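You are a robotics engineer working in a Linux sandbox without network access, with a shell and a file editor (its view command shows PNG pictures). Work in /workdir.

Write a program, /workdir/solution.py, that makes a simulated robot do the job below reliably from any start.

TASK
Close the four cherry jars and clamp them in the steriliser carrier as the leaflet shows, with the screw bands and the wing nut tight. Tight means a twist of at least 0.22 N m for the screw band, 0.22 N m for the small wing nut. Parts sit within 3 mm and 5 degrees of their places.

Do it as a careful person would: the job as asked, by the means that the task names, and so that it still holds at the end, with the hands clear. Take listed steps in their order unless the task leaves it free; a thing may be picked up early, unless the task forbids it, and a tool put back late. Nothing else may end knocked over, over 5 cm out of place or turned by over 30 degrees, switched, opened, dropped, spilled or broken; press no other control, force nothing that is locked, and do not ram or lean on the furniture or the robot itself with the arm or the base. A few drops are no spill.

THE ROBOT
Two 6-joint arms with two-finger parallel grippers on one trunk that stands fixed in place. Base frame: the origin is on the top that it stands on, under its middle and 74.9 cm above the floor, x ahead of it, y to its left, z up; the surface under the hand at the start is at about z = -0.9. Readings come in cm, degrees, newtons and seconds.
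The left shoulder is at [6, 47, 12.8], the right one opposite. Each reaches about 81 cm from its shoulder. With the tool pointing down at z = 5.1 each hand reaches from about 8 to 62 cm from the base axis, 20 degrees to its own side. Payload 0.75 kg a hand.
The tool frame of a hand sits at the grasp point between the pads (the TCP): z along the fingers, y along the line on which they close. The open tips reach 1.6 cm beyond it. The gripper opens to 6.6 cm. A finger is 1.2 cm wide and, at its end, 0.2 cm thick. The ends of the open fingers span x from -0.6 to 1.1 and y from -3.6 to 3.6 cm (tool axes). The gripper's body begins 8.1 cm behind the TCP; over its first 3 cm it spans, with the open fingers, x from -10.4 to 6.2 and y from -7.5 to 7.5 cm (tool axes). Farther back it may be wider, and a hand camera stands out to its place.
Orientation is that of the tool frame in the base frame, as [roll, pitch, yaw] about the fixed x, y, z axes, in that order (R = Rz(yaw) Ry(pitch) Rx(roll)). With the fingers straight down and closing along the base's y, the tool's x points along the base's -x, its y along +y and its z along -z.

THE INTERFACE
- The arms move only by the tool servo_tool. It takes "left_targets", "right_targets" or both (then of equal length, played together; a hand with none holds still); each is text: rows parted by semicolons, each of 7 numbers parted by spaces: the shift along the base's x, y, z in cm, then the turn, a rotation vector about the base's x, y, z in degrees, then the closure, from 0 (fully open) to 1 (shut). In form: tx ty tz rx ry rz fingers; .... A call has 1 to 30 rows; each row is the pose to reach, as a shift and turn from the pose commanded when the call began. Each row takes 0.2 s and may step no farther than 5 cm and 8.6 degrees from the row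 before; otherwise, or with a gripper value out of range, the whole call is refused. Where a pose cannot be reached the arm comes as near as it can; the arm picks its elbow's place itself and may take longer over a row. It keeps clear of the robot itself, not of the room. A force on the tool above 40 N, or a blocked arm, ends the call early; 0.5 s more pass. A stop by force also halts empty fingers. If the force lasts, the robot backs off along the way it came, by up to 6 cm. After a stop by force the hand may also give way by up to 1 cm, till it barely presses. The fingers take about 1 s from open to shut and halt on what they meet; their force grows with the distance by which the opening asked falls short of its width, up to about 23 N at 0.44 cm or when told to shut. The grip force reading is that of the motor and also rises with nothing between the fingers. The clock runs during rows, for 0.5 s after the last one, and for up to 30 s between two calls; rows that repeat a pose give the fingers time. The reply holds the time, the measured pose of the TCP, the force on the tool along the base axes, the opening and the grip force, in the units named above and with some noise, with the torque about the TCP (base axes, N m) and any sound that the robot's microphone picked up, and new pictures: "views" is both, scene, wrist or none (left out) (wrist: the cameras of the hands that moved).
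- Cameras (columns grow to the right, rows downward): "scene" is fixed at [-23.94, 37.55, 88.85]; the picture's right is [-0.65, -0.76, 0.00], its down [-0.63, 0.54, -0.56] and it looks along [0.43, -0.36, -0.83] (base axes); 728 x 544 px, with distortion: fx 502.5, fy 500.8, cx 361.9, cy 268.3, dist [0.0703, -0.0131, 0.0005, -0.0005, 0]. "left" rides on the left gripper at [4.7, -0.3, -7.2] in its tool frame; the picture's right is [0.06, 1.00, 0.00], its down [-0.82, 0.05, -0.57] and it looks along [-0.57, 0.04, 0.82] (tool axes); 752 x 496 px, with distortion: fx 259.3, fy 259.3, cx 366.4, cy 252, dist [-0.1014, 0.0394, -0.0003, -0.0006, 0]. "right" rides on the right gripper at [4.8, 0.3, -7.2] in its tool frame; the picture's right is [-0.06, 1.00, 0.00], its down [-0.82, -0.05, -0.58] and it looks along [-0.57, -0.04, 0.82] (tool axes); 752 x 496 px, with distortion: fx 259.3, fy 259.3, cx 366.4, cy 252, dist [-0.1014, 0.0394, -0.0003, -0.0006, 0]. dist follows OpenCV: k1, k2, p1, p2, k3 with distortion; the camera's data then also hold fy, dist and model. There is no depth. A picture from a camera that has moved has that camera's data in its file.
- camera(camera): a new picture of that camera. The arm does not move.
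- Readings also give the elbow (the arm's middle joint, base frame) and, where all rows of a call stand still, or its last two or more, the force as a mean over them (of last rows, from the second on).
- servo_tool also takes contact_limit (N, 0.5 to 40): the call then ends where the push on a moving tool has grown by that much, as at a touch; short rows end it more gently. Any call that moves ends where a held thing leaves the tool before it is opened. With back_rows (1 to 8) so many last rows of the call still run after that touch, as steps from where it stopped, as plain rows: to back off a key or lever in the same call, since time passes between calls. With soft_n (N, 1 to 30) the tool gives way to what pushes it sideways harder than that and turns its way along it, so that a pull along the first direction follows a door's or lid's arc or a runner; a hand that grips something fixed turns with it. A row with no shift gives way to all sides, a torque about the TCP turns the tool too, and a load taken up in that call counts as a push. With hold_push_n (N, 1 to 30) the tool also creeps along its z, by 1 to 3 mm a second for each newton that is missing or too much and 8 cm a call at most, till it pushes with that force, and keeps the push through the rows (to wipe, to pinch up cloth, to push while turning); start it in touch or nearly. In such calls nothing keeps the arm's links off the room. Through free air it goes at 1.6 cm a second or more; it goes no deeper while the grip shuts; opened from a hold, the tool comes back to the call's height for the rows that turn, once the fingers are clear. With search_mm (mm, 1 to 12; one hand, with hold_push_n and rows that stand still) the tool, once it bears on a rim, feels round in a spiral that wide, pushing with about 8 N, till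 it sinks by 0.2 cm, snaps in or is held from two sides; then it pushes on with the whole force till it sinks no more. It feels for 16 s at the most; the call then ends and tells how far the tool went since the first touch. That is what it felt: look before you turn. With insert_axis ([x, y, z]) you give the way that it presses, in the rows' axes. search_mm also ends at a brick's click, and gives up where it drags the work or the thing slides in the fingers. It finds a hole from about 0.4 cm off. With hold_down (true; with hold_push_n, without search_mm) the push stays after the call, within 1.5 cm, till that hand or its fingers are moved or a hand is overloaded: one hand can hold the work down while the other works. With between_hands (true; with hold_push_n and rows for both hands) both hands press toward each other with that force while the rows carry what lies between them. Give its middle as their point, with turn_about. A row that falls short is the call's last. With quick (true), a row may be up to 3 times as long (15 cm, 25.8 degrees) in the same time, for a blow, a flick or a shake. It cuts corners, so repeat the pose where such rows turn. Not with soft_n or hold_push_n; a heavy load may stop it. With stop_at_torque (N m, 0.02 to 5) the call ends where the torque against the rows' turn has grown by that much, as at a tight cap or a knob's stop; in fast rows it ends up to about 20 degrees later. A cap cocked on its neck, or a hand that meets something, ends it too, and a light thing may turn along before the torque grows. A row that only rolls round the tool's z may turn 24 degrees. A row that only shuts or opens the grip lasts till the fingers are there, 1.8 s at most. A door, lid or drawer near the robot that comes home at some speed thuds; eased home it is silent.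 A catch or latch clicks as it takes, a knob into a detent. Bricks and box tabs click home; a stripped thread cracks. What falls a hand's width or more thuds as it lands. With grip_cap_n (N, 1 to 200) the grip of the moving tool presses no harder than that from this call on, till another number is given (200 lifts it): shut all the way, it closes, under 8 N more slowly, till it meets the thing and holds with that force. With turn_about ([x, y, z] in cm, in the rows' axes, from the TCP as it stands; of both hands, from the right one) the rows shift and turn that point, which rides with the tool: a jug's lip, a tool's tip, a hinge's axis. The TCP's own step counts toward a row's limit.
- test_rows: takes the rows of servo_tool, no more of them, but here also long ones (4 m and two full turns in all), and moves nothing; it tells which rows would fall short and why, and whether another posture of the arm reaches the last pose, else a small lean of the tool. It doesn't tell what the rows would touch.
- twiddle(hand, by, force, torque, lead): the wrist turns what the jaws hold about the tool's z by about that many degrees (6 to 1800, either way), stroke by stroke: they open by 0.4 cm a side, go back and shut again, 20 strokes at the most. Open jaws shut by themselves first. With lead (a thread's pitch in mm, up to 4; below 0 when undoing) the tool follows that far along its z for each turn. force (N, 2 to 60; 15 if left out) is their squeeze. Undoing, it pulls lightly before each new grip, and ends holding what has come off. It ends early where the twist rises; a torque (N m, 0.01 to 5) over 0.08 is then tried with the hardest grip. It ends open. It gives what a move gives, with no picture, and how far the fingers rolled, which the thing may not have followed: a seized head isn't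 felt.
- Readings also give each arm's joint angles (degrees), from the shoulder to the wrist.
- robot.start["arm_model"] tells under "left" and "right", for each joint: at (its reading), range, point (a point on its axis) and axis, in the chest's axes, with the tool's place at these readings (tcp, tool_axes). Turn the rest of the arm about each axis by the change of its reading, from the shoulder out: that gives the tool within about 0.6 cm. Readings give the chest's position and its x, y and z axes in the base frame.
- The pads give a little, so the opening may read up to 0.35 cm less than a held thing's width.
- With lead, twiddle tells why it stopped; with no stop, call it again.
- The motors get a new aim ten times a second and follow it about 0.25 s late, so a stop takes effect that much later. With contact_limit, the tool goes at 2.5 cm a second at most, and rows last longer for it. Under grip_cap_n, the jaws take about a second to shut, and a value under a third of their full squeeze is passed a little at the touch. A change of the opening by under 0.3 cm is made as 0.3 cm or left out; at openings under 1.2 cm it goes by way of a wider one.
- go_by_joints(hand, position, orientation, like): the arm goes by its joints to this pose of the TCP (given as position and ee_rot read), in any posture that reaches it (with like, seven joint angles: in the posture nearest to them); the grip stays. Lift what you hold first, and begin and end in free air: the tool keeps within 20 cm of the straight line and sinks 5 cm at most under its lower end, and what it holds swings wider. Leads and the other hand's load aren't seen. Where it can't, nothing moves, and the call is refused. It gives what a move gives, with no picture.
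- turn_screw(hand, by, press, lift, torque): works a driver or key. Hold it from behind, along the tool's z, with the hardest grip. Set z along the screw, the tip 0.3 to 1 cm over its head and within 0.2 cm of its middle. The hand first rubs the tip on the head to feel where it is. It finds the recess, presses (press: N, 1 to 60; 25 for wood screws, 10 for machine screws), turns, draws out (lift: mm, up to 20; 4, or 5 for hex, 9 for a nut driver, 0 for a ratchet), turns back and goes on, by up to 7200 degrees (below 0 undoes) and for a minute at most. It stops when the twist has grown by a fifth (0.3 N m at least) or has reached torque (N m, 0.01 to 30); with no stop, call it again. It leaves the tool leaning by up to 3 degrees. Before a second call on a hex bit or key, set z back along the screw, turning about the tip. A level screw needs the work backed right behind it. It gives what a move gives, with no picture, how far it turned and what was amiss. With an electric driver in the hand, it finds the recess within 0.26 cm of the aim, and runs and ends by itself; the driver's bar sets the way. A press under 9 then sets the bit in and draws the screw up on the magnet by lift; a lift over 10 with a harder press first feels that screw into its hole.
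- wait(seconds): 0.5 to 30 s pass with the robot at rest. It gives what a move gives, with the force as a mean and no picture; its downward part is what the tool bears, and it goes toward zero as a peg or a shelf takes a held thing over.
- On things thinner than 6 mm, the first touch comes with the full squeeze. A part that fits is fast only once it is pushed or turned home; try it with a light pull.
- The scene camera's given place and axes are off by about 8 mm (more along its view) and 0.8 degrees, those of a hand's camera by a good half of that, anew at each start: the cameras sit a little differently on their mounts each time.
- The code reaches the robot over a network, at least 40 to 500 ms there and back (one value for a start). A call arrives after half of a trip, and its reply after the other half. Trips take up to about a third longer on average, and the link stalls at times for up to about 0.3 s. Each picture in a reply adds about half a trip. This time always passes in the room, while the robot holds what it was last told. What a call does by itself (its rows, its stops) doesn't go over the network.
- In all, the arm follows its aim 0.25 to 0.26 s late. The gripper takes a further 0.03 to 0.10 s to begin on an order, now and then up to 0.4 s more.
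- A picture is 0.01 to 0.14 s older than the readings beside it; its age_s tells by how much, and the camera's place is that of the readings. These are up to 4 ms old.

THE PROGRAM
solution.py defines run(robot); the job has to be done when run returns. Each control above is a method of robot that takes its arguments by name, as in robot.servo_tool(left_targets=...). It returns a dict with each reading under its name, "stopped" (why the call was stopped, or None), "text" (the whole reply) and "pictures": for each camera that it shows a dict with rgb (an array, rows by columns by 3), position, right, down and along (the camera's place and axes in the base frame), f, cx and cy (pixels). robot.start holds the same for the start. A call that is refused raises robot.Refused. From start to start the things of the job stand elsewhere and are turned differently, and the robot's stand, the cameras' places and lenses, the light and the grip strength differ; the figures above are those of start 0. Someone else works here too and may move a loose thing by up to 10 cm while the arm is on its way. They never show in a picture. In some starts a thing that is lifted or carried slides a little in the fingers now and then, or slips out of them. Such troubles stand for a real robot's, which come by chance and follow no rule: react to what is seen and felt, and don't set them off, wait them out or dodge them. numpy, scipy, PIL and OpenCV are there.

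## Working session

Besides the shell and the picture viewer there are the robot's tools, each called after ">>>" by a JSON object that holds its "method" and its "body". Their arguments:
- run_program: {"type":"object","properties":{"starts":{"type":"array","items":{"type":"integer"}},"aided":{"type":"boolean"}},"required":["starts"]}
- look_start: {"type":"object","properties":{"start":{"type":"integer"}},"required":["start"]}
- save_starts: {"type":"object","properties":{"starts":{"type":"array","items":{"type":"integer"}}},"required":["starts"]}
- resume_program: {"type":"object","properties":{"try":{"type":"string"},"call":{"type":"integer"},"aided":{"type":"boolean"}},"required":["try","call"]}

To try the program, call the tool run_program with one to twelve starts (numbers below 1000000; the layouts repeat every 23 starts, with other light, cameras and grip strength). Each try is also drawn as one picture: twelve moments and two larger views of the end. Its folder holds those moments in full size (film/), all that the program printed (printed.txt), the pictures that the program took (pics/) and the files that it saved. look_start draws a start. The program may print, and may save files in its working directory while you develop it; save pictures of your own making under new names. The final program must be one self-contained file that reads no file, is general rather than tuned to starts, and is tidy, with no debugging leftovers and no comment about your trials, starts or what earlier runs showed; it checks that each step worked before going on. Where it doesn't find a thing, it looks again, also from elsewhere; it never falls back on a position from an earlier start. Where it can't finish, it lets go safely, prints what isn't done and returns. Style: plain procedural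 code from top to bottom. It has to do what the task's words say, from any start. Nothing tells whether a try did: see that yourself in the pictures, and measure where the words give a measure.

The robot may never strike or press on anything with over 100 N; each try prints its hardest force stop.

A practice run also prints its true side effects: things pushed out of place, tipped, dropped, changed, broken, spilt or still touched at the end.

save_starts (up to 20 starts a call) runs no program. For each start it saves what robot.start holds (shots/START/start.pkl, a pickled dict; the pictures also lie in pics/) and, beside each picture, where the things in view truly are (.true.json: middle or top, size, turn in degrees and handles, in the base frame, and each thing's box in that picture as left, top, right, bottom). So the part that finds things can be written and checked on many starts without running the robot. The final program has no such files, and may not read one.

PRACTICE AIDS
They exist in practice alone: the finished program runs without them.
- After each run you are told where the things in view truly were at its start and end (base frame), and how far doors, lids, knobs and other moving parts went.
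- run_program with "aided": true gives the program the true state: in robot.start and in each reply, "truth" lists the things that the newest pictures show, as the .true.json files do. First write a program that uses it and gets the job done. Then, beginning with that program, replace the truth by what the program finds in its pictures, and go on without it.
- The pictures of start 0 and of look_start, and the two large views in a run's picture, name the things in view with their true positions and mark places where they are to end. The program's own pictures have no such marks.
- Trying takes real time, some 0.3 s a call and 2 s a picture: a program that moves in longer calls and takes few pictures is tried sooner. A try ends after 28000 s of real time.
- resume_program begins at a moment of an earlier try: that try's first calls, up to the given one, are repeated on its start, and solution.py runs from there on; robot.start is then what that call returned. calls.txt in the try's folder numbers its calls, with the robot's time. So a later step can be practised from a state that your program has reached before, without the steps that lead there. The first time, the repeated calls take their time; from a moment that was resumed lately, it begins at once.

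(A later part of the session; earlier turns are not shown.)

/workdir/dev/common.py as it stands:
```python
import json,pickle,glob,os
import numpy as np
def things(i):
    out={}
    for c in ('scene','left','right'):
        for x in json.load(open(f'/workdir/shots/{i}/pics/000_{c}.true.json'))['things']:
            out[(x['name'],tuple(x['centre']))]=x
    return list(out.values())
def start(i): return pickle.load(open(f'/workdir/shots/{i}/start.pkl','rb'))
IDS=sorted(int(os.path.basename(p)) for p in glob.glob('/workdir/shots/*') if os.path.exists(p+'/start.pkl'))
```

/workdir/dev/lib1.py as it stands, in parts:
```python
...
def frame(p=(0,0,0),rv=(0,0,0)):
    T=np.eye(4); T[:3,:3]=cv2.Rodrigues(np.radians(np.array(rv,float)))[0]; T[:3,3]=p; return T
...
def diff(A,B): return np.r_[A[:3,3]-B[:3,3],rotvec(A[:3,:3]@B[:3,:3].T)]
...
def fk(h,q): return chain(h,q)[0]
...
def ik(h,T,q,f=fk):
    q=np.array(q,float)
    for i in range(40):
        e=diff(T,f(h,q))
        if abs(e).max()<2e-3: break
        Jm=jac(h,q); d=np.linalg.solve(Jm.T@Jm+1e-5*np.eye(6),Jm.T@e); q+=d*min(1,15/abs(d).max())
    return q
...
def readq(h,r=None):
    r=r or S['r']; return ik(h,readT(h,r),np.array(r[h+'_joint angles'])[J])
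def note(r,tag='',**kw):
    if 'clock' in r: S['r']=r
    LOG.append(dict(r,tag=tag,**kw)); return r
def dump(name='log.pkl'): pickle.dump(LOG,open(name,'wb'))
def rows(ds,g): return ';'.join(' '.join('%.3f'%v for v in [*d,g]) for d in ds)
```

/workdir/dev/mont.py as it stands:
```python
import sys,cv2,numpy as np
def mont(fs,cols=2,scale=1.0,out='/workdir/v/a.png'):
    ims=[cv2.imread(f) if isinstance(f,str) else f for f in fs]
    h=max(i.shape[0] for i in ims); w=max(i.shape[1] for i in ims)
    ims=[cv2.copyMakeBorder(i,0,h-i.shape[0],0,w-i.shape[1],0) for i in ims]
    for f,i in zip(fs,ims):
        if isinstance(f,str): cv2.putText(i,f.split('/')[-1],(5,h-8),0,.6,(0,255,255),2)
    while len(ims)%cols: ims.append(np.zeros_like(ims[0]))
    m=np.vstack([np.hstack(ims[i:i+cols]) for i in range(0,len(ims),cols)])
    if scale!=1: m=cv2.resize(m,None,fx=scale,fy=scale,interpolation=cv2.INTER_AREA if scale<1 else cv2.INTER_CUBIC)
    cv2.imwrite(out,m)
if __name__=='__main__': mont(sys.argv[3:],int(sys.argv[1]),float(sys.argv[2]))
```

```bash
cd /workdir; cat dev/ba.py; echo ------; cat dev/km.py; echo -----; cat dev/e6.py
```

```text
from common import *
from vis0 import *
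from mont import mont
import sys, itertools
from scipy.sparse import lil_matrix
G=dict(pr=9.75,pz=0.4,wd=4.2,wi=3.0,wo=3.3,wz=1.9,rr=0.4,sr=2.5,sz=1.1,sz0=0.6,kr=1.55,br=2.8,bi=1.85,bz=1.65,bb=2.9,bbz=0.1)
def circles(n,g):
    if 'carrier' in n:
        return [(0,0,g['pr'],g['pz'],'far',120),(0,0,g['pr'],g['pz'],'near',120)]+[(a*g['wd'],b*g['wd'],r,g['wz'],k,48) for a in (1,-1) for b in (1,-1) for r,k in ((g['wi'],'far'),(g['wo'],'near'))]
    if 'stopper' in n: return [(0,0,g['sr'],g['sz'],'far',40),(0,0,g['sr'],g['sz0'],'near',40)]
    if 'band' in n: return [(0,0,g['br'],g['bz'],'all',36),(0,0,g['bi'],g['bz'],'all',28)]
    return []
def tubes(n,g):
    if 'carrier' in n: return [(a*g['wd'],b*g['wd'],g['wi'],g['wo'],0,g['wz']) for a in (1,-1) for b in (1,-1)]+[(0,0,0,0.5,0,12.5)]
    return []
def samples(C,pic,objs,g):
    out=[]
    for j,(name,o) in enumerate(objs):
        T=inv(C)@frame(o[:3],[0,0,o[3]]); eye=inv(T)[:3,3]
        for ci,c in enumerate(circles(name,g)):
            P,Tn,u=circle(*c[:4],eye,*c[4:])
            if not len(P): continue
            uv,n,ok=normals(pic,T,P,Tn); ok&=~hidden(P,eye,tubes(name,g))
            if ok.sum()>2: out.append(dict(j=j,ci=ci,u=u[ok],uv=uv[ok],n=n[ok],W=apply(C@T,P[ok])))
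    return out
def campose(C,pic,objs,g,coarse=True):
    if coarse:
        prep(pic); s=samples(C,pic,objs,g); W=np.vstack([a['W'] for a in s]); n=np.vstack([a['n'] for a in s]); Q=apply(inv(C),W)
        gx=cv2.GaussianBlur(pic['gx'],(0,0),1.5); gy=cv2.GaussianBlur(pic['gy'],(0,0),1.5)
        best=(-1,0)
        for rz in np.arange(-5,5.1,1):
          for dz in (-1.2,-.6,0,.6,1.2):
            rv=np.array([(a,b,rz) for a in np.arange(-7,7.1,.5) for b in np.arange(-7,7.1,.5)])
            R=Rot.from_rotvec(rv,degrees=True).as_matrix()
            uv=project(pic,np.einsum('kij,nj->kni',R,Q[::2]+[0,0,dz])).astype(np.float32)
            e=cv2.remap(gx,uv[...,0],uv[...,1],1)*n[None,::2,0,None]+cv2.remap(gy,uv[...,0],uv[...,1],1)*n[None,::2,1,None]
            sc=np.minimum(np.linalg.norm(e,axis=2),25).mean(1); k=sc.argmax()
            if sc[k]>best[0]: best=(sc[k],frame([0,0,dz],rv[k]))
        C=C@inv(best[1])
    for Ls in ((8,6,4,3,2) if coarse else (3,2)):
        s=samples(C,pic,objs,g); W,n,uv=[np.vstack([a[k] for a in s]) for k in ('W','n','uv')]
        off,w=measure(pic,uv,n,Ls); tg=(uv*n).sum(1)+off
        f=lambda x:np.r_[w*((project(pic,apply(inv(C@frame(x[:3],x[3:])),W))*n).sum(1)-tg),x*0.3]
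        r=least_squares(f,np.zeros(6),loss='cauchy',f_scale=Ls/4); C=C@frame(r.x[:3],r.x[3:])
    return C,np.median(abs(r.fun)),len(w)
if __name__=='__main__':
    run,st=sys.argv[1],int(sys.argv[2])
    L=pickle.load(open(f'../runs/{run}/log.pkl','rb'))
    th=things(st); z0=th[0]['foot_top_z'][0]
    objs=[(t['name'],np.array([*t['centre'][:2],z0,t['yaw']])) for t in th if circles(t['name'],G)]
    V=[]
    for i,d in enumerate(L):
        for h in ('left','right'):
            if h in d['pictures'] and d.get(h+'_grip_width',0)>6.5:
                pic=d['pictures'][h]; pic['mask']=finger_mask(pic['rgb'])
                try: C,e,n=campose(camT(pic),pic,objs,G)
                except ValueError: continue
                for k in ('gx','gy'): pic.pop(k)
                if n>120: V.append(dict(i=i,h=h,pic=pic,C=C,d=d))
    keys=['pz','wd','wi','wo','wz','sr','sz','sz0','br','bi','pr']; o0=np.array([o for _,o in objs])
    for it in range(4):
        obs=[]
        for k,v in enumerate(V):
            v['C'],v['e'],v['n']=campose(v['C'],v['pic'],objs,G,False)
            for a in samples(v['C'],v['pic'],objs,G):
                off,w=measure(v['pic'],a['uv'],a['n'],3 if it<2 else 2); a.update(k=k,tg=(a['uv']*a['n']).sum(1)+off,w=w); obs.append(a)
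        cat=lambda k:np.concatenate([a[k] if np.ndim(a[k]) else np.full(len(a['w']),a[k]) for a in obs])
        K,J,CI,U,N,TG,Wt=[cat(k) for k in ('k','j','ci','u','n','tg','w')]
        ng,no=len(keys),len(objs)
        def f(x):
            g=dict(G,**dict(zip(keys,x[:ng]))); o=o0.copy(); o[:,[0,1,3]]+=x[ng:ng+3*no].reshape(-1,3); dc=x[ng+3*no:].reshape(-1,6)
            cc=np.zeros((no,10,4))
            for j,(nm,_) in enumerate(objs):
                c=[q[:4] for q in circles(nm,g)]; cc[j,:len(c)]=c
            c=cc[J,CI]; P=U*c[:,2:3]+c[:,[0,1,3]]
            To=np.array([frame(q[:3],[0,0,q[3]]) for q in o]); Tc=np.array([inv(v['C']@frame(q[:3],q[3:])) for v,q in zip(V,dc)])
            T=(Tc[:,None]@To[None])[K,J]; Q=np.einsum('nij,nj->ni',T[:,:3,:3],P)+T[:,:3,3]
            r=Wt*((project(V[0]['pic'],Q)*N).sum(1)-TG)
            return np.r_[r/np.sqrt(1+(r/0.7)**2)**0.5,(x[ng:ng+3*no].reshape(-1,3)*[60,60,3]).ravel()]
        x=np.r_[[G[k] for k in keys],(np.array([o for _,o in objs])-o0)[:,[0,1,3]].ravel(),np.zeros(6*len(V))]
        sp=np.zeros((len(K)+3*no,len(x)),bool); sp[:,:ng+3*no]=1
        for q in range(6): sp[np.arange(len(K)),ng+3*no+6*K+q]=1
        r=least_squares(f,x,jac_sparsity=sp,x_scale='jac',max_nfev=12); x=r.x
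        G.update(zip(keys,x[:ng])); o=o0.copy(); o[:,[0,1,3]]+=x[ng:ng+3*no].reshape(-1,3); objs=[(n,q) for (n,_),q in zip(objs,o)]
        for v,q in zip(V,x[ng+3*no:].reshape(-1,6)): v['C']=v['C']@frame(q[:3],q[3:])
        print(it,np.median(abs(r.fun)),{k:round(float(G[k]),2) for k in keys})
    print((o-o0).T)
    for v in V:
        T=toolT(v['d'],v['h']); D=v['C']@inv(camT(v['pic']))
        print(v['i'],v['h'],'%.2f'%v['e'],v['n'],'tcp err',apply(D,T[:3,3])-T[:3,3],'rot',unframe(D)[3:],v['d'][v['h']+'_joint angles'])
    pickle.dump(dict(V=[{k:(v[k] if k!='d' else {a:b for a,b in v[k].items() if a!='pictures'}) for k in v if k!='pic'}|dict(C0=camT(v['pic'])) for v in V],model=L[0]['arm_model'],G=G,objs=objs),open(f'ba_{run}.pkl','wb'))
------
from vis0 import *
import pickle,sys
def about(p,a,deg):
    T=frame(rv=np.array(a)/np.linalg.norm(a)*deg); T[:3,3]=p-T[:3,:3]@p; return T
def chain(m,q):
    T=frame([0,0,12.8]); out=[]
    for j in (0,1,3,4,5,6):
        out.append((apply(T,np.array(m['point'][j])),T[:3,:3]@m['axis'][j]))
        T=T@about(np.array(m['point'][j]),m['axis'][j],q[j]-m['at'][j])
    E=np.eye(4); E[:3,:3]=np.array(m['tool_axes']).T; E[:3,3]=m['tcp']
    return T@E,out
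if __name__=='__main__':
  B=pickle.load(open(sys.argv[1],'rb'))
  for h in ('left','right'):
    m=B['model'][h]; V=[v for v in B['V'] if v['h']==h]
    for v in V:
        v['q']=np.array(v['d'][h+'_joint angles']); v['F'],v['ax']=chain(m,v['q']); v['T']=toolT(v['d'],h)
    print(h,'fk vs read',np.std([unframe(inv(v['F'])@v['T']) for v in V],0))
    Ms=np.array([unframe(inv(v['T'])@v['C0']) for v in V]); print('mount',Ms.mean(0),Ms.std(0)); M=frame(Ms.mean(0)[:3],Ms.mean(0)[3:])
    sg=np.sign(m['axis'][6][2])
    def model(x,v):
        T=v['C0']@inv(M); D=np.eye(4)
        dq=x[6:12].copy()
        for k,j in enumerate((1,2,4)):
            p,a=v['ax'][j]; w=v['ax'][4][0] if j<4 else T[:3,3]; dq[j]+=x[18+k]*np.cross(w-p,[0,0,-1])@a/30
        for (p,a),d in zip(v['ax'],dq): D=D@about(p,a,d)
        Z=frame(rv=[0,0,sg*v['q'][6]])
        return frame(x[21:24],x[24:27])@D@T@Z@frame(x[12:15],x[15:18])@inv(Z)@frame(M[:3,3]+x[:3],x[3:6])@frame(-M[:3,3])@M
    for name,use in (('mount+dq',[*range(12)]),('mount+bend',[*range(6),*range(12,18)]),('mount+dq+bend',[*range(18)]),('mount+dq+base',[*range(12),21,22,23]),('+flex',[*range(21)]),('+base',[*range(27)])):
        def res(y):
            x=np.zeros(27); x[use]=y; o=[]
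            for v in V:
                C=model(x,v); D=v['C']@inv(C); p=v['T'][:3,3]; o.append(np.r_[apply(D,p)-p,unframe(D)[3:]])
            return np.array(o)
        r=least_squares(lambda y:np.r_[(res(y)*[10,10,10,4,4,4]).ravel(),y*0.2],np.zeros(len(use)))
        print(name,'rms',np.sqrt((res(r.x)**2).mean(0)),'x',r.x)
-----
def run(robot):
    init(robot,{'right':0,'left':0.3})
    try:
        h='right'; W=well(-1,-1); Z=np.zeros(6); e6=np.eye(6)[5]
        go(h,down([*W,Z0+13],110),quiet=True); go(h,down([*(W+[1,2]),Z0+15],100),quiet=True); settle(h,down([*W,Z0+11.5],100))
        for i,F in enumerate((10,10,10,5,14,18)):
            settle(h,down([*W,Z0+9.1],100),n=3)
            grip(h,1,quiet=True)
            q=readq(h)
            qp=q+give(h,q,[0,0,-F])
            qmove(h,qp,2,3,'press %d'%F)
            for k in range(1,6):
                r=qmove(h,qp+e6*k*(15 if i<3 else 8),3,0,'turn',quiet=k<5); print('     lag',S['lag'][h],r[h+'_wrist_force'],r[h+'_wrist_torque'][2])
            state(W)
            qmove(h,readq(h),2,1,'ease',quiet=True)
            grip(h,0,free=True,quiet=True)
            go(h,down([*W,Z0+9.1],104),quiet=True)
    finally: dump()
```

```bash
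cd /workdir/dev; ls ../runs/011_start1/pics | head -50; python3 mont.py 3 0.66 $(ls ../runs/011_start1/pics/*left.png | head -12)
```

```text
000_left.json
000_left.png
000_right.json
000_right.png
000_scene.json
000_scene.png
004_left.json
004_left.png
005_left.json
005_left.png
007_left.json
007_left.png
008_left.json
008_left.png
009_left.json
009_left.png
012_left.json
012_left.png
013_left.json
013_left.png
015_left.json
015_left.png
016_left.json
016_left.png
```

View /workdir/v/a.png

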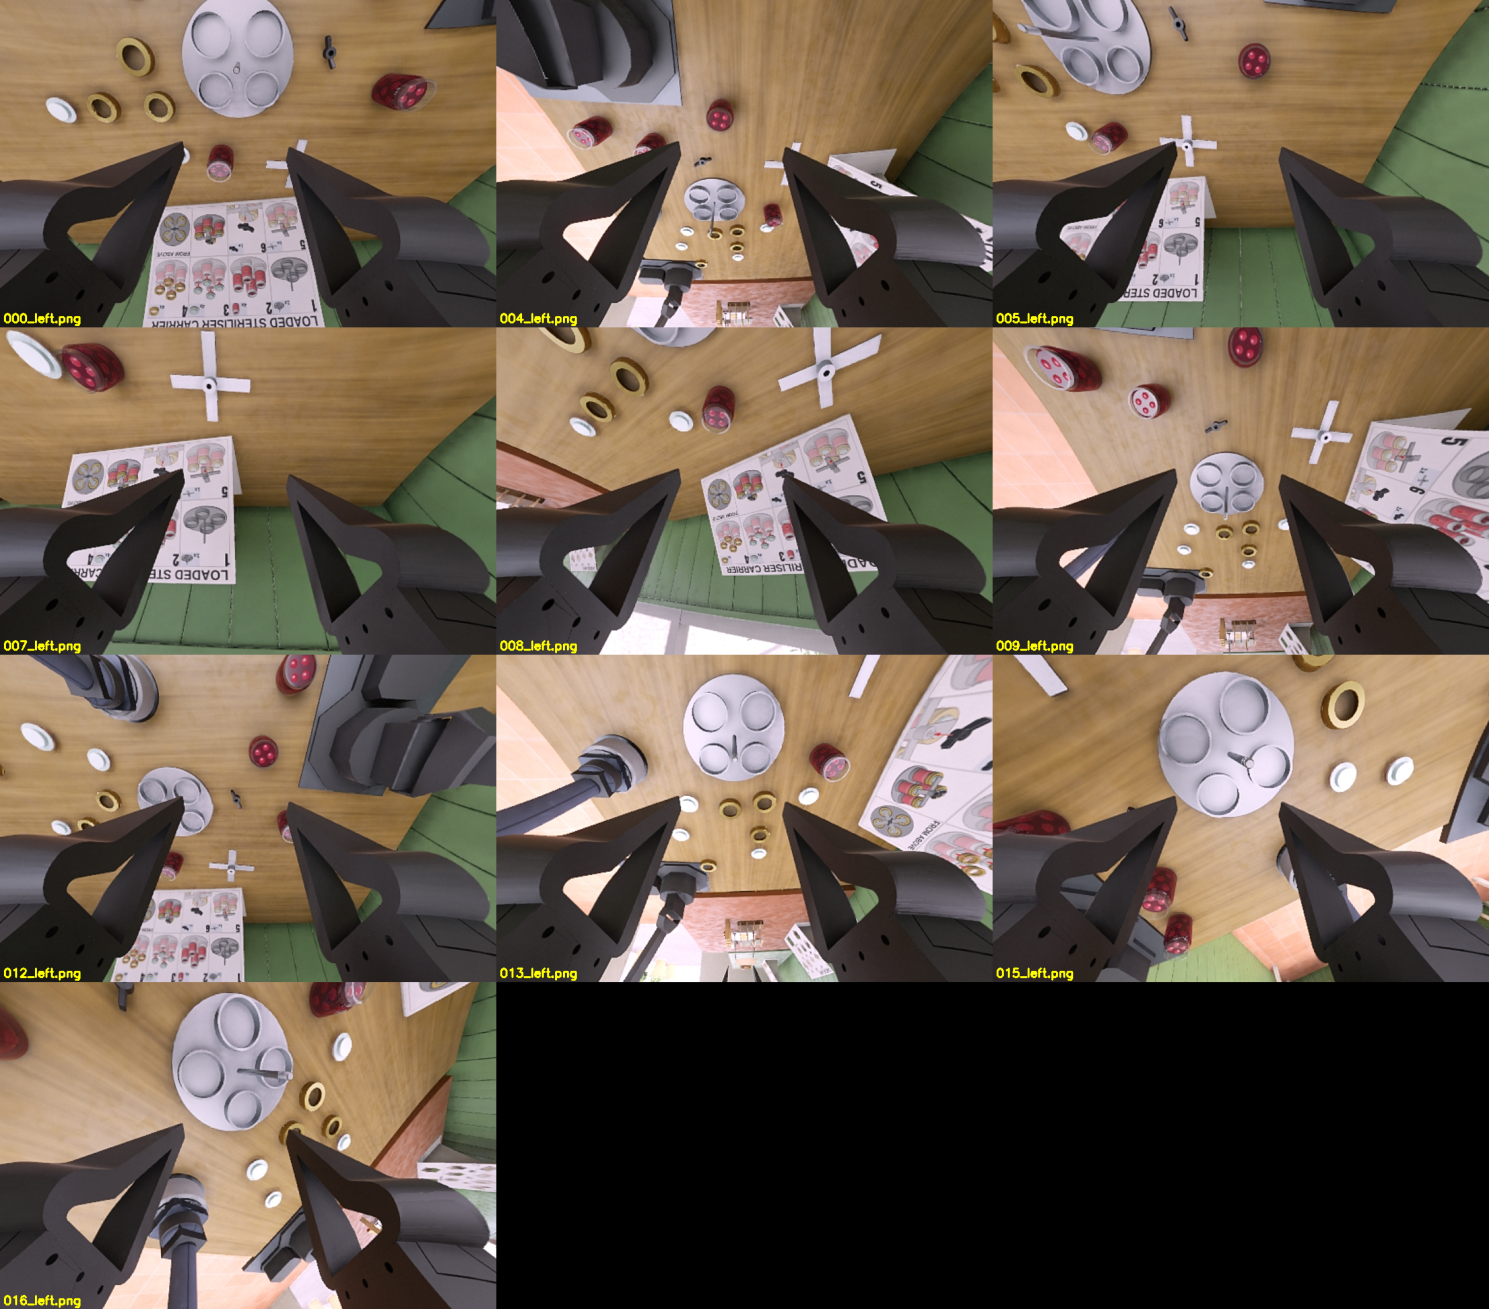

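```bash
cd /workdir/dev; cat > t4.py <<'EOF'
exec(open('lib1.py').read())
for st in range(4):
    L=pickle.load(open(f'../runs/011_start{st}/log.pkl','rb')); S['model']=L[0]['arm_model']
    prev=None
    for d in L[1:]:
        h=d['hand']; q=readq(h,d)
        if st<2: print(st,h,d['tag'],q.round(0),q-d['qc'],'' if prev is None else np.sign(d['qc']-prev))
        prev=d['qc']
print(L[0]['arm_model'])
print(L[3]['text'])
EOF
python3 t4.py
```

```text
0 right park [ 17. -21.  97.  -0. 104. -65.] [ 0.32  0.57  0.73 -0.09 -0.34  0.02] 
0 right park [ 13. -24.  99.  -0. 104. -78.] [ 0.16  0.44  0.52 -0.01 -0.21 -0.34] [-1. -1.  1. -1.  1. -1.]
0 left survey [ 18. -18.  95.  -0. 103. -61.] [ 0.03  0.65  0.36 -0.15 -0.16 -0.21] [ 1.  1. -1.  1. -1.  1.]
0 left survey [ 13. -24.  99.   0. 104. -77.] [-0.1   0.77 -0.2   0.11  0.24 -0.27] [-1. -1.  1. -1.  1. -1.]
0 left survey [ 32. -14.  91.   0. 103.  31.] [-0.25 -0.14  0.97 -0.02  0.2  -0.95] [ 1.  1. -1.  1. -1.  1.]
0 left survey [29.  6. 73. -6. 91. 29.] [ 0.05  0.31  0.73  0.26  0.4  -0.17] [-1.  1. -1. -1. -1. -1.]
0 left survey [51.  6. 79. -7. 73. 22.] [ 0.02 -0.23  1.1   0.16 -0.09  0.28] [ 1.  1.  1. -1. -1. -1.]
0 left survey [ 49. -14.  91.   0. 103. -41.] [-0.    0.72  0.18  0.2   0.12 -0.06] [-1. -1.  1.  1.  1. -1.]
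0 left survey [ 79. -20.  96.   4. 104.  78.] [-0.11  0.59 -0.21 -0.19  0.47 -0.95] [ 1. -1.  1.  1.  1.  1.]
0 left survey [ 80. -20.  96.   4. 105.  80.] [ 0.07  0.72 -0.32 -0.28  0.66 -0.84] [ 1. -1.  1.  1.  1.  1.]
0 left survey [ 65.   9.  69.   1.  96. -26.] [ 0.22  0.56  0.54  0.06  0.4  -0.17] [-1.  1. -1. -1. -1. -1.]
0 left calib [  64.    8.   91.    0.   67. -140.] [ 0.39  0.94 -0.35  0.03  0.59  0.21] [-1. -1.  1. -1. -1. -1.]
0 left calib [ 83.   3. 100. -25.  65. -43.] [-0.24  1.44 -0.34  0.56  0.48 -1.07] [ 1. -1.  1. -1. -1.  1.]
1 right park [ 13. -23.  99.   0. 104. -77.] [-0.06  0.82  0.1   0.09 -0.2  -0.24] 
1 left survey [ 23. -14.  89.  -0. 105. -50.] [ 0.21  0.7   0.11  0.01  0.07 -0.16] [ 1.  1. -1.  1.  1.  1.]
1 left survey [ 13. -24.  99.   0. 105. -77.] [ 0.21  0.63 -0.16  0.13  0.45  0.15] [-1. -1.  1. -1. -1. -1.]
1 left survey [ 31. -14.  91.   0. 103.  31.] [-0.65  0.06  0.95  0.19  0.36 -0.7 ] [ 1.  1. -1.  1. -1.  1.]
1 left survey [30.  6. 73. -6. 90. 29.] [ 0.42  0.11  1.21  0.31  0.21 -0.17] [-1.  1. -1. -1. -1. -1.]
1 left survey [51.  7. 78. -7. 74. 22.] [-0.23  0.37  0.26  0.25  0.45  0.1 ] [ 1.  1.  1. -1. -1. -1.]
1 left survey [ 50. -14.  91.  -0. 103. -41.] [ 0.35  0.74  0.24 -0.1  -0.08  0.02] [-1. -1.  1.  1.  1. -1.]
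1 left survey [ 79. -20.  96.   4. 104.  79.] [-0.2   0.44  0.1  -0.13 -0.   -0.52] [ 1. -1.  1.  1.  1.  1.]
1 left survey [ 79. -20.  96.   4. 104.  80.] [-0.36  0.49  0.09 -0.09 -0.02 -0.54] [ 1. -1.  1.  1.  1.  1.]
1 left survey [ 65.   8.  69.   1.  96. -26.] [ 0.26  0.27  0.91  0.14  0.36 -0.12] [-1.  1. -1. -1. -1. -1.]
1 left calib [  66.    2.  100.   -0.   65. -140.] [-0.15  1.18  0.08 -0.19  0.48  0.4 ] [ 1. -1.  1. -1. -1. -1.]
1 left calib [ 87.  -4. 108. -26.  65. -40.] [-0.37  1.09  0.04  0.34  0.29 -0.69] [ 1. -1.  1. -1. -1.  1.]
{'left': {'at': [52.08, 17.03, 0.0, 72.59, 0.03, 91.77, 51.64], 'range': [[-175.0, 175.0], [-104.0, 70.0], [0.0, 0.0], [2.0, 178.0], [-175.0, 175.0], [-105.0, 126.0], [-175.0, 175.0]], 'point': [[6.0, 47.0, -4.8], [6.0, 47.0, 0.0], [6.0, 47.0, 0.0], [14.9, 35.58, 26.94], [27.19, 19.8, 27.08], [33.34, 11.91, 27.14], [33.18, 12.11, 16.67]], 'axis': [[0.0, 0.0, -1.0], [0.7888, 0.6146, 0.0], [0.0, 0.0, 0.0], [0.7888, 0.6146, 0.0], [-0.6146, 0.7888, -0.0066], [0.7888, 0.6146, -0.0005], [0.0154, -0.0189, 0.9997]], 'slides': [False, False, False, False, False, False, False], 'tcp': [33.04, 12.29, 7.17], 'tool_axes': [[-0.9999, 0.0068, 0.0147], [0.0071, 0.9998, 0.0188], [-0.0146, 0.0189, -0.9997]]}, 'right': {'at': [60.33, 12.2, 0.0, 79.46, 0.09, 89.64, 59.73], 'range': [[-175.0, 175.0], [-104.0, 70.0], [0.0, 0.0], [2.0, 178.0], [-175.0, 175.0], [-105.0, 126.0], [-175.0, 175.0]], 'point': [[6.0, -47.0, -4.8], [6.0, -47.0, 0.0], [6.0, -47.0, 0.0], [12.02, -36.43, 28.07], [21.92, -19.06, 27.49], [26.86, -10.38, 27.2], [26.73, -10.58, 16.73]], 'axis': [[0.0, 0.0, 1.0], [-0.8689, 0.495, 0.0], [0.0, 0.0, 0.0], [-0.8689, 0.495, 0.0], [0.4948, 0.8685, -0.029], [-0.8689, 0.495, 0.0016], [-0.0127, -0.019, -0.9997]], 'slides': [False, False, False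, False, False, False, False], 'tcp': [26.62, -10.76, 7.23], 'tool_axes': [[-0.9999, -0.0096, 0.0121], [-0.0098, 0.9998, -0.0189], [-0.0119, -0.019, -0.9998]]}}
clock: 7.8
left_position: [30.17, 39.45, 29.83]
left_ee_rot: [179.6, -0.1, 99.5]
left_wrist_force: [3.3, -1.5, 2.5]
left_wrist_torque: [-0.07, -0.03, 0.05]
left_grip_width: 6.6
left_finger_force: 0.0
left_joint angles: [17.5, -18.8, 0.0, 96.0, -0.3, 102.6, -63.1]
left_elbow: [2.19, 48.19, 43.08]
right_position: [27.99, -41.93, 30.24]
right_ee_rot: [-179.5, 0.1, -89.6]
right_wrist_force: [3.3, 1.8, 2.6]
right_wrist_torque: [0.04, -0.02, -0.11]
right_grip_width: 6.6
right_finger_force: 0.0
right_joint angles: [13.0, -23.7, 0.0, 99.1, -0.1, 104.1, -77.4]
right_elbow: [-0.41, -48.52, 42.69]
left joints allow a turn about the tool's z of: [110.0, -230.0]
chest position: [-0.0, 0.0, 12.8]
chest axes: [[1.0, 0.0, 0.0], [0.0, 1.0, 0.0], [0.0, 0.0, 1.0]]
```

```bash
cd /workdir/dev; cat > lib3.py <<'EOF'
SH={'left':np.array([6,47.]),'right':np.array([6,-47.])}
SAG=np.array([0,0.55,0.4,0,0.25,0])
def azim(h,p): return np.degrees(np.arctan2(p[1]-SH[h][1],p[0]-SH[h][0]))
def wrap(a): return (a+180)%360-180
def pose(p,hd,z=(0,0,-1)):
    z=np.array(z,float)/np.linalg.norm(z); ax=np.cross([0,0,-1],z); s=np.linalg.norm(ax)
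    return frame(p,ax/max(s,1e-9)*np.degrees(np.arctan2(s,-z[2])))@frame(rv=[0,0,hd])@frame(rv=[0,180,0])
def solve(h,T):
    s=1 if h=='left' else -1; a=azim(h,T[:3,3]); hd=np.degrees(np.arctan2(-T[0,1],T[1,1]))
    q=ik(h,T,[-s*a,10,80,0,90,s*wrap(hd-a)])
    return None if abs(diff(T,fk(h,q))).max()>0.05 or q[2]<25 or abs(q[5])>170 else q
CMD={}
def init(robot):
    S['robot']=robot; note(robot.start); S['model']=robot.start['arm_model']
    for h in SH:
        T=fk(h,readq(h)-SAG); T[:3,:3]=np.diag([-1,1,-1.]); CMD[h]=ik(h,T,readq(h))
def send(h,qs,tag='',g=0,views='none',**kw):
    for i in range(0,len(qs),30):
        part=qs[i:i+30]; A=fk(h,CMD[h])
        r=note(S['robot'].servo_tool(**{h+'_targets':rows([diff(fk(h,q),A) for q in part],g)},views=views if i+30>=len(qs) else 'none',**kw),tag,qc=part[-1],hand=h)
        CMD[h]=part[-1]
        if 'reach' in r['text'] or r['stopped']: print([l for l in r['text'].split('\n') if 'reach' in l],r['stopped'])
    return r
def line(h,qa,qb):
    A,B=fk(h,qa),fk(h,qb); n=1
    while True:
        qs=[qa+(qb-qa)*t for t in np.arange(n+1)/n]; P=[fk(h,q) for q in qs]
        d=np.array([diff(b,a) for a,b in zip(P,P[1:])]); k=max(np.linalg.norm(d[:,:3],axis=1).max()/4.5,np.linalg.norm(d[:,3:],axis=1).max()/8.2)
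        if k<=1: return qs[1:]
        n=max(n+1,int(n*k))
def go(h,T,tag,g=0,hold=1,**kw):
    q1=solve(h,T)
    if q1 is None: print('unreach',h,T[:3,3]); return
    qs=line(h,CMD[h],q1-SAG); return send(h,qs+qs[-1:]*hold,tag,g,**kw)
EOF
cat > e7.py <<'EOF'
def run(robot):
    init(robot); C=None
    try:
        go('right',pose([28,-42,30],90),'park')
        for h,s in (('left',1),('right',-1)):
            for x,y,z,hd,tx,ty in ((28,42,30,-60,28,42),(42,30,30,-30,48,28),(36,12,28,-40,46,4),(25,22,30,-50,26,20),(10,22,30,-70,8,18),(20,6,30,-70,21,0)):
                r=go(h,pose([x,y*s,z],hd*s,[tx-x,(ty-y)*s,-z]),'survey',views='wrist')
                for t in r['truth']:
                    if 'carrier' in t['name']: C=np.array([*t['centre'][:2],0])
            if C is None: C=np.array([28,-3,0.])
            a=np.radians(azim(h,C)); u=np.array([np.cos(a),np.sin(a),0]); v=np.array([-u[1],u[0],0])*s
            for back,side,z,rel in ((4,0,17,-140),(7,-6,18,-70),(18,10,16,-10),(3,0,18,0),(6,7,22,70),(10,0,20,140)):
                while True:
                    p=C-u*back+v*side+[0,0,z]; T=pose(p,np.degrees(a)+rel*s,C-p)
                    if solve(h,T) is not None: break
                    back+=1
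                go(h,T,'calib',views='wrist')
            for g in (0.5,0.85,0): go(h,pose([28,42*s,30],-60*s),'park',g,4,views='wrist')
    finally: dump()
EOF
cat lib1.py lib3.py e7.py > ../solution.py
```

```text
(no output)
```

>>> {"method": "run_program", "body": {"starts": [0,1,2,3,4,6,7,8], "aided": true}}

```text
start 0: the program ran to its end; ended at 82 s after 31 calls; force stops 0; side effects: none; picture: runs/012_start0/film.png
truly, at the start (base frame, cm): small cherry jar middle [27.0, 24.0, 2.7], turned -29.0 degrees; glass stopper middle [9.7, 12.1, 0.0], turned 5.0 degrees; small cherry jar middle [41.2, 42.2, 2.7], turned 117.0 degrees; glass stopper middle [51.5, -11.2, 0.0], turned 162.0 degrees; small cherry jar middle [47.1, 30.8, 2.7], turned 66.0 degrees; glass stopper middle [36.0, -15.7, 0.0], turned -10.0 degrees; small cherry jar middle [6.6, 27.0, 2.7], turned -125.0 degrees; glass stopper middle [28.6, -17.4, 0.0], turned -96.0 degrees; hold-down cross middle [48.3, 14.6, 0.2], turned -48.0 degrees; screw band middle [24.1, -40.5, -0.1], turned -132.0 degrees; screw band middle [5.9, -17.0, -0.1], turned -101.0 degrees; screw band middle [49.7, -2.3, -0.1], turned 10.0 degrees; screw band middle [40.2, -28.8, -0.1], turned -85.0 degrees; small wing nut middle [20.8, 32.8, 0.0], turned 16.0 degrees; steriliser carrier middle [27.3, 3.9, 5.3], turned -87.0 degrees; leaflet middle [72.1, 3.6, 12.3], turned -85.0 degrees
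truly, at the end (base frame, cm): small cherry jar middle [27.0, 24.0, 2.7], turned -29.0 degrees; glass stopper middle [9.7, 12.1, 0.0], turned 5.0 degrees; small cherry jar middle [41.2, 42.2, 2.7], turned 117.0 degrees; glass stopper middle [51.5, -11.2, 0.0], turned 162.0 degrees; small cherry jar middle [47.1, 30.8, 2.7], turned 66.0 degrees; glass stopper middle [36.0, -15.7, 0.0], turned -10.0 degrees; small cherry jar middle [6.6, 27.0, 2.7], turned -125.0 degrees; glass stopper middle [28.6, -17.4, 0.0], turned -96.0 degrees; hold-down cross middle [48.3, 14.6, 0.2], turned -48.0 degrees; screw band middle [24.1, -40.5, -0.1], turned -132.0 degrees; screw band middle [5.9, -17.0, -0.1], turned -101.0 degrees; screw band middle [49.7, -2.3, -0.1], turned 10.0 degrees; screw band middle [40.2, -28.8, -0.1], turned -85.0 degrees; small wing nut middle [20.8, 32.8, 0.0], turned 16.0 degrees

start 1: the program ran to its end; ended at 91 s after 31 calls; force stops 0; side effects: none; picture: runs/012_start1/film.png
truly, at the start (base frame, cm): small cherry jar middle [43.1, 3.7, 3.1], turned -80.0 degrees; glass stopper middle [13.5, -10.2, 0.4], turned 57.0 degrees; small cherry jar middle [9.0, 26.5, 3.1], turned 171.0 degrees; glass stopper middle [10.0, -21.4, 0.4], turned 178.0 degrees; small cherry jar middle [-3.8, 30.2, 3.1], turned -119.0 degrees; glass stopper middle [43.2, -6.3, 0.4], turned -124.0 degrees; small cherry jar middle [25.6, 35.5, 3.1], turned -57.0 degrees; glass stopper middle [34.1, -29.2, 0.4], turned -107.0 degrees; hold-down cross middle [45.0, 21.7, 0.6], turned -90.0 degrees; screw band middle [17.2, -37.1, 0.3], turned 7.0 degrees; screw band middle [32.4, -8.8, 0.3], turned 83.0 degrees; screw band middle [24.0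, -11.5, 0.3], turned -11.0 degrees; screw band middle [33.1, -20.4, 0.3], turned -3.0 degrees; small wing nut middle [20.9, 21.8, 0.4], turned -151.0 degrees; steriliser carrier middle [24.0, 6.2, 5.7], turned -85.0 degrees; leaflet middle [68.4, 6.8, 12.7], turned -80.0 degrees
truly, at the end (base frame, cm): small cherry jar middle [43.1, 3.7, 3.1], turned -80.0 degrees; glass stopper middle [13.5, -10.2, 0.4], turned 57.0 degrees; small cherry jar middle [9.0, 26.5, 3.1], turned 171.0 degrees; glass stopper middle [10.0, -21.4, 0.4], turned 178.0 degrees; small cherry jar middle [-3.8, 30.2, 3.1], turned -119.0 degrees; glass stopper middle [43.2, -6.3, 0.4], turned -124.0 degrees; small cherry jar middle [25.6, 35.5, 3.1], turned -57.0 degrees; glass stopper middle [34.1, -29.2, 0.4], turned -107.0 degrees; hold-down cross middle [45.0, 21.7, 0.6], turned -90.0 degrees; screw band middle [17.2, -37.1, 0.3], turned 7.0 degrees; screw band middle [32.4, -8.8, 0.3], turned 83.0 degrees; screw band middle [24.0, -11.5, 0.3], turned -11.0 degrees; screw band middle [33.1, -20.4, 0.3], turned -3.0 degrees; small wing nut middle [20.9, 21.8, 0.4], turned -151.0 degrees

start 2: the program ran to its end; ended at 81 s after 31 calls; force stops 0; side effects: none; picture: runs/012_start2/film.png
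truly, at the start (base frame, cm): small cherry jar middle [10.0, 2.8, 3.1], turned 47.0 degrees; glass stopper middle [35.1, -32.0, 0.5], turned 61.0 degrees; small cherry jar middle [31.4, 42.1, 3.1], turned -173.0 degrees; glass stopper middle [3.2, -17.0, 0.5], turned -136.0 degrees; small cherry jar middle [48.8, 5.1, 3.1], turned 122.0 degrees; glass stopper middle [59.3, 7.7, 0.5], turned -61.0 degrees; small cherry jar middle [20.8, 21.0, 3.1], turned -24.0 degrees; glass stopper middle [53.4, -26.0, 0.5], turned 175.0 degrees; hold-down cross middle [53.8, 26.4, 0.6], turned 95.0 degrees; screw band middle [26.9, -21.7, 0.3], turned 75.0 degrees; screw band middle [16.0, -27.3, 0.3], turned -124.0 degrees; screw band middle [39.2, -10.6, 0.3], turned -157.0 degrees; screw band middle [43.5, -25.4, 0.3], turned 164.0 degrees; small wing nut middle [38.7, 23.3, 0.4], turned 136.0 degrees; steriliser carrier middle [31.0, 5.1, 5.8], turned -87.0 degrees; leaflet middle [75.1, 17.7, 12.8], turned -85.0 degrees
truly, at the end (base frame, cm): small cherry jar middle [10.0, 2.8, 3.1], turned 47.0 degrees; glass stopper middle [35.1, -32.0, 0.5], turned 61.0 degrees; small cherry jar middle [31.4, 42.1, 3.1], turned -173.0 degrees; glass stopper middle [3.2, -17.0, 0.5], turned -136.0 degrees; small cherry jar middle [48.8, 5.1, 3.1], turned 122.0 degrees; glass stopper middle [59.3, 7.7, 0.5], turned -61.0 degrees; small cherry jar middle [20.8, 21.0, 3.1], turned -24.0 degrees; glass stopper middle [53.4, -26.0, 0.5], turned 175.0 degrees; hold-down cross middle [53.8, 26.4, 0.6], turned 95.0 degrees; screw band middle [26.9, -21.7, 0.3], turned 75.0 degrees; screw band middle [16.0, -27.3, 0.3], turned -124.0 degrees; screw band middle [39.2, -10.6, 0.3], turned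 -157.0 degrees; screw band middle [43.5, -25.4, 0.3], turned 164.0 degrees; small wing nut middle [38.7, 23.3, 0.4], turned 136.0 degrees

start 3: the program ran to its end; ended at 84 s after 31 calls; force stops 0; side effects: none; picture: runs/012_start3/film.png
truly, at the start (base frame, cm): small cherry jar middle [25.1, 25.2, 2.8], turned -57.0 degrees; glass stopper middle [36.3, -32.9, 0.1], turned -170.0 degrees; small cherry jar middle [34.7, 26.1, 2.8], turned 125.0 degrees; glass stopper middle [10.8, -17.0, 0.1], turned -46.0 degrees; small cherry jar middle [46.8, -4.2, 2.8], turned 49.0 degrees; glass stopper middle [49.7, -13.7, 0.1], turned -113.0 degrees; small cherry jar middle [47.1, 30.7, 2.8], turned -61.0 degrees; glass stopper middle [30.9, -23.7, 0.1], turned -172.0 degrees; hold-down cross middle [52.8, 15.1, 0.3], turned 78.0 degrees; screw band middle [22.0, -23.1, 0.0], turned -170.0 degrees; screw band middle [13.2, -27.1, 0.0], turned -92.0 degrees; screw band middle [32.7, -13.5, 0.0], turned 70.0 degrees; screw band middle [50.3, -23.5, 0.0], turned -92.0 degrees; small wing nut middle [8.1, 30.4, 0.1], turned -126.0 degrees; steriliser carrier middle [30.1, 2.4, 5.4], turned -95.0 degrees
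truly, at the end (base frame, cm): small cherry jar middle [25.1, 25.2, 2.8], turned -57.0 degrees; glass stopper middle [36.3, -32.9, 0.1], turned -170.0 degrees; small cherry jar middle [34.7, 26.1, 2.8], turned 125.0 degrees; glass stopper middle [10.8, -17.0, 0.1], turned -46.0 degrees; small cherry jar middle [46.8, -4.2, 2.8], turned 49.0 degrees; glass stopper middle [49.7, -13.7, 0.1], turned -113.0 degrees; small cherry jar middle [47.1, 30.7, 2.8], turned -61.0 degrees; glass stopper middle [30.9, -23.7, 0.1], turned -172.0 degrees; hold-down cross middle [52.8, 15.1, 0.3], turned 78.0 degrees; screw band middle [22.0, -23.1, 0.0], turned -170.0 degrees; screw band middle [13.2, -27.1, 0.0], turned -92.0 degrees; screw band middle [32.7, -13.5, 0.0], turned 70.0 degrees; screw band middle [50.3, -23.5, 0.0], turned -92.0 degrees; small wing nut middle [8.1, 30.4, 0.1], turned -126.0 degrees

start 4: the program ran to its end; ended at 93 s after 31 calls; force stops 0; side effects: none; picture: runs/012_start4/film.png
truly, at the start (base frame, cm): small cherry jar middle [9.9, 3.9, 3.2], turned 159.0 degrees; glass stopper middle [24.6, -11.4, 0.5], turned -69.0 degrees; small cherry jar middle [17.1, 36.2, 3.2], turned 165.0 degrees; glass stopper middle [11.4, -11.3, 0.5], turned -135.0 degrees; small cherry jar middle [21.8, 24.1, 3.2], turned -72.0 degrees; glass stopper middle [30.4, -33.5, 0.5], turned 113.0 degrees; small cherry jar middle [12.8, 22.4, 3.2], turned 148.0 degrees; glass stopper middle [54.7, -7.3, 0.5], turned 72.0 degrees; hold-down cross middle [39.3, 30.1, 0.7], turned 124.0 degrees; screw band middle [23.3, -21.2, 0.4], turned 83.0 degrees; screw band middle [43.6, -10.3, 0.4], turned 21.0 degrees; screw band middle [49.6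, 4.3, 0.4], turned 162.0 degrees; screw band middle [33.6, -10.3, 0.4], turned -167.0 degrees; small wing nut middle [35.6, 43.3, 0.5], turned 179.0 degrees; steriliser carrier middle [29.1, 7.9, 5.8], turned -85.0 degrees; leaflet middle [71.8, 4.4, 12.8], turned -93.0 degrees
truly, at the end (base frame, cm): small cherry jar middle [9.9, 3.9, 3.2], turned 159.0 degrees; glass stopper middle [24.6, -11.4, 0.5], turned -69.0 degrees; small cherry jar middle [17.1, 36.2, 3.2], turned 165.0 degrees; glass stopper middle [11.4, -11.3, 0.5], turned -135.0 degrees; small cherry jar middle [21.8, 24.1, 3.2], turned -72.0 degrees; glass stopper middle [30.4, -33.5, 0.5], turned 113.0 degrees; small cherry jar middle [12.8, 22.4, 3.2], turned 148.0 degrees; glass stopper middle [54.7, -7.3, 0.5], turned 72.0 degrees; hold-down cross middle [39.3, 30.1, 0.7], turned 124.0 degrees; screw band middle [23.3, -21.2, 0.4], turned 83.0 degrees; screw band middle [43.6, -10.3, 0.4], turned 21.0 degrees; screw band middle [49.6, 4.3, 0.4], turned 162.0 degrees; screw band middle [33.6, -10.3, 0.4], turned -167.0 degrees; small wing nut middle [35.6, 43.3, 0.5], turned 179.0 degrees

start 6: the program ran to its end; ended at 89 s after 31 calls; force stops 0; side effects: none; picture: runs/012_start6/film.png
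truly, at the start (base frame, cm): small cherry jar middle [8.2, 7.9, 3.5], turned 7.0 degrees; glass stopper middle [8.4, -24.7, 0.9], turned 72.0 degrees; small cherry jar middle [23.8, 41.7, 3.5], turned -26.0 degrees; glass stopper middle [38.8, -30.7, 0.9], turned 35.0 degrees; small cherry jar middle [30.9, 29.5, 3.5], turned -175.0 degrees; glass stopper middle [44.7, -3.0, 0.9], turned -90.0 degrees; small cherry jar middle [9.1, 22.2, 3.5], turned -107.0 degrees; glass stopper middle [2.1, -14.2, 0.9], turned -12.0 degrees; hold-down cross middle [39.2, 44.4, 1.0], turned -22.0 degrees; screw band middle [48.2, -18.7, 0.7], turned 63.0 degrees; screw band middle [20.2, -24.6, 0.7], turned -15.0 degrees; screw band middle [26.5, -14.5, 0.7], turned 71.0 degrees; screw band middle [47.5, 9.0, 0.7], turned -44.0 degrees; small wing nut middle [33.9, 21.7, 0.8], turned 23.0 degrees; steriliser carrier middle [29.7, 6.9, 6.2], turned -96.0 degrees; leaflet middle [70.3, 15.3, 13.2], turned -99.0 degrees
truly, at the end (base frame, cm): small cherry jar middle [8.2, 7.9, 3.5], turned 7.0 degrees; glass stopper middle [8.4, -24.7, 0.9], turned 72.0 degrees; small cherry jar middle [23.8, 41.7, 3.5], turned -26.0 degrees; glass stopper middle [38.8, -30.7, 0.9], turned 35.0 degrees; small cherry jar middle [30.9, 29.5, 3.5], turned -175.0 degrees; glass stopper middle [44.7, -3.0, 0.9], turned -90.0 degrees; small cherry jar middle [9.1, 22.2, 3.5], turned -107.0 degrees; glass stopper middle [2.1, -14.2, 0.9], turned -12.0 degrees; hold-down cross middle [39.2, 44.4, 1.0], turned -22.0 degrees; screw band middle [48.2, -18.7, 0.7], turned 63.0 degrees; screw band middle [20.2, -24.6, 0.7], turned -15.0 degrees; screw band middle [26.5, -14.5, 0.7], turned 71.0 degrees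; screw band middle [47.5, 9.0, 0.7], turned -44.0 degrees; small wing nut middle [33.9, 21.7, 0.8], turned 23.0 degrees

start 7: the program ran to its end; ended at 80 s after 31 calls; force stops 0; side effects: none; picture: runs/012_start7/film.png
truly, at the start (base frame, cm): small cherry jar middle [5.4, 25.6, 2.8], turned 50.0 degrees; glass stopper middle [9.2, 12.9, 0.2], turned -160.0 degrees; small cherry jar middle [18.6, 39.0, 2.8], turned -96.0 degrees; glass stopper middle [22.0, -24.7, 0.2], turned -29.0 degrees; small cherry jar middle [37.2, 21.9, 2.8], turned -71.0 degrees; glass stopper middle [52.4, -3.6, 0.2], turned 157.0 degrees; small cherry jar middle [43.2, 39.7, 2.8], turned -68.0 degrees; glass stopper middle [59.8, -12.2, 0.2], turned -161.0 degrees; hold-down cross middle [54.2, 26.5, 0.3], turned -171.0 degrees; screw band middle [54.9, -23.4, 0.1], turned -67.0 degrees; screw band middle [36.6, -30.7, 0.1], turned -125.0 degrees; screw band middle [32.6, -13.0, 0.1], turned -150.0 degrees; screw band middle [46.6, -14.1, 0.1], turned -79.0 degrees; small wing nut middle [25.0, 28.4, 0.1], turned 95.0 degrees; steriliser carrier middle [32.0, 6.3, 5.5], turned -83.0 degrees
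truly, at the end (base frame, cm): small cherry jar middle [5.4, 25.6, 2.8], turned 50.0 degrees; glass stopper middle [9.2, 12.9, 0.2], turned -160.0 degrees; small cherry jar middle [18.6, 39.0, 2.8], turned -96.0 degrees; glass stopper middle [22.0, -24.7, 0.2], turned -29.0 degrees; small cherry jar middle [37.2, 21.9, 2.8], turned -71.0 degrees; glass stopper middle [52.4, -3.6, 0.2], turned 157.0 degrees; small cherry jar middle [43.2, 39.7, 2.8], turned -68.0 degrees; glass stopper middle [59.8, -12.2, 0.2], turned -161.0 degrees; hold-down cross middle [54.2, 26.5, 0.3], turned -171.0 degrees; screw band middle [54.9, -23.4, 0.1], turned -67.0 degrees; screw band middle [36.6, -30.7, 0.1], turned -125.0 degrees; screw band middle [32.6, -13.0, 0.1], turned -150.0 degrees; screw band middle [46.6, -14.1, 0.1], turned -79.0 degrees; small wing nut middle [25.0, 28.4, 0.1], turned 95.0 degrees

start 8: the program ran to its end; ended at 91 s after 31 calls; force stops 0; side effects: none; picture: runs/012_start8/film.png
truly, at the start (base frame, cm): small cherry jar middle [23.8, 46.0, 3.3], turned 85.0 degrees; glass stopper middle [9.0, -13.1, 0.7], turned 17.0 degrees; small cherry jar middle [24.6, 31.1, 3.3], turned 144.0 degrees; glass stopper middle [25.8, -24.0, 0.7], turned -58.0 degrees; small cherry jar middle [46.9, 0.6, 3.3], turned 56.0 degrees; glass stopper middle [35.8, -21.2, 0.7], turned 53.0 degrees; small cherry jar middle [17.9, 16.1, 3.3], turned -126.0 degrees; glass stopper middle [6.9, -22.2, 0.7], turned 71.0 degrees; hold-down cross middle [40.0, 26.4, 0.8], turned -56.0 degrees; screw band middle [33.6, -38.5, 0.5], turned -34.0 degrees; screw band middle [17.9, -33.3, 0.5], turned 53.0 degrees; screw band middle [23.7,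 -15.4, 0.5], turned 169.0 degrees; screw band middle [43.2, -10.9, 0.5], turned -153.0 degrees; small wing nut middle [4.6, 27.6, 0.6], turned -50.0 degrees; steriliser carrier middle [27.0, -0.7, 6.0], turned -93.0 degrees; leaflet middle [70.6, -6.1, 13.0], turned -100.0 degrees
truly, at the end (base frame, cm): small cherry jar middle [23.8, 46.0, 3.3], turned 85.0 degrees; glass stopper middle [9.0, -13.1, 0.7], turned 17.0 degrees; small cherry jar middle [24.6, 31.1, 3.3], turned 144.0 degrees; glass stopper middle [25.8, -24.0, 0.7], turned -58.0 degrees; small cherry jar middle [46.9, 0.6, 3.3], turned 56.0 degrees; glass stopper middle [35.8, -21.2, 0.7], turned 53.0 degrees; small cherry jar middle [17.9, 16.1, 3.3], turned -126.0 degrees; glass stopper middle [6.9, -22.2, 0.7], turned 71.0 degrees; hold-down cross middle [40.0, 26.4, 0.8], turned -56.0 degrees; screw band middle [33.6, -38.5, 0.5], turned -34.0 degrees; screw band middle [17.9, -33.3, 0.5], turned 53.0 degrees; screw band middle [23.7, -15.4, 0.5], turned 169.0 degrees; screw band middle [43.2, -10.9, 0.5], turned -153.0 degrees; small wing nut middle [4.6, 27.6, 0.6], turned -50.0 degrees
```

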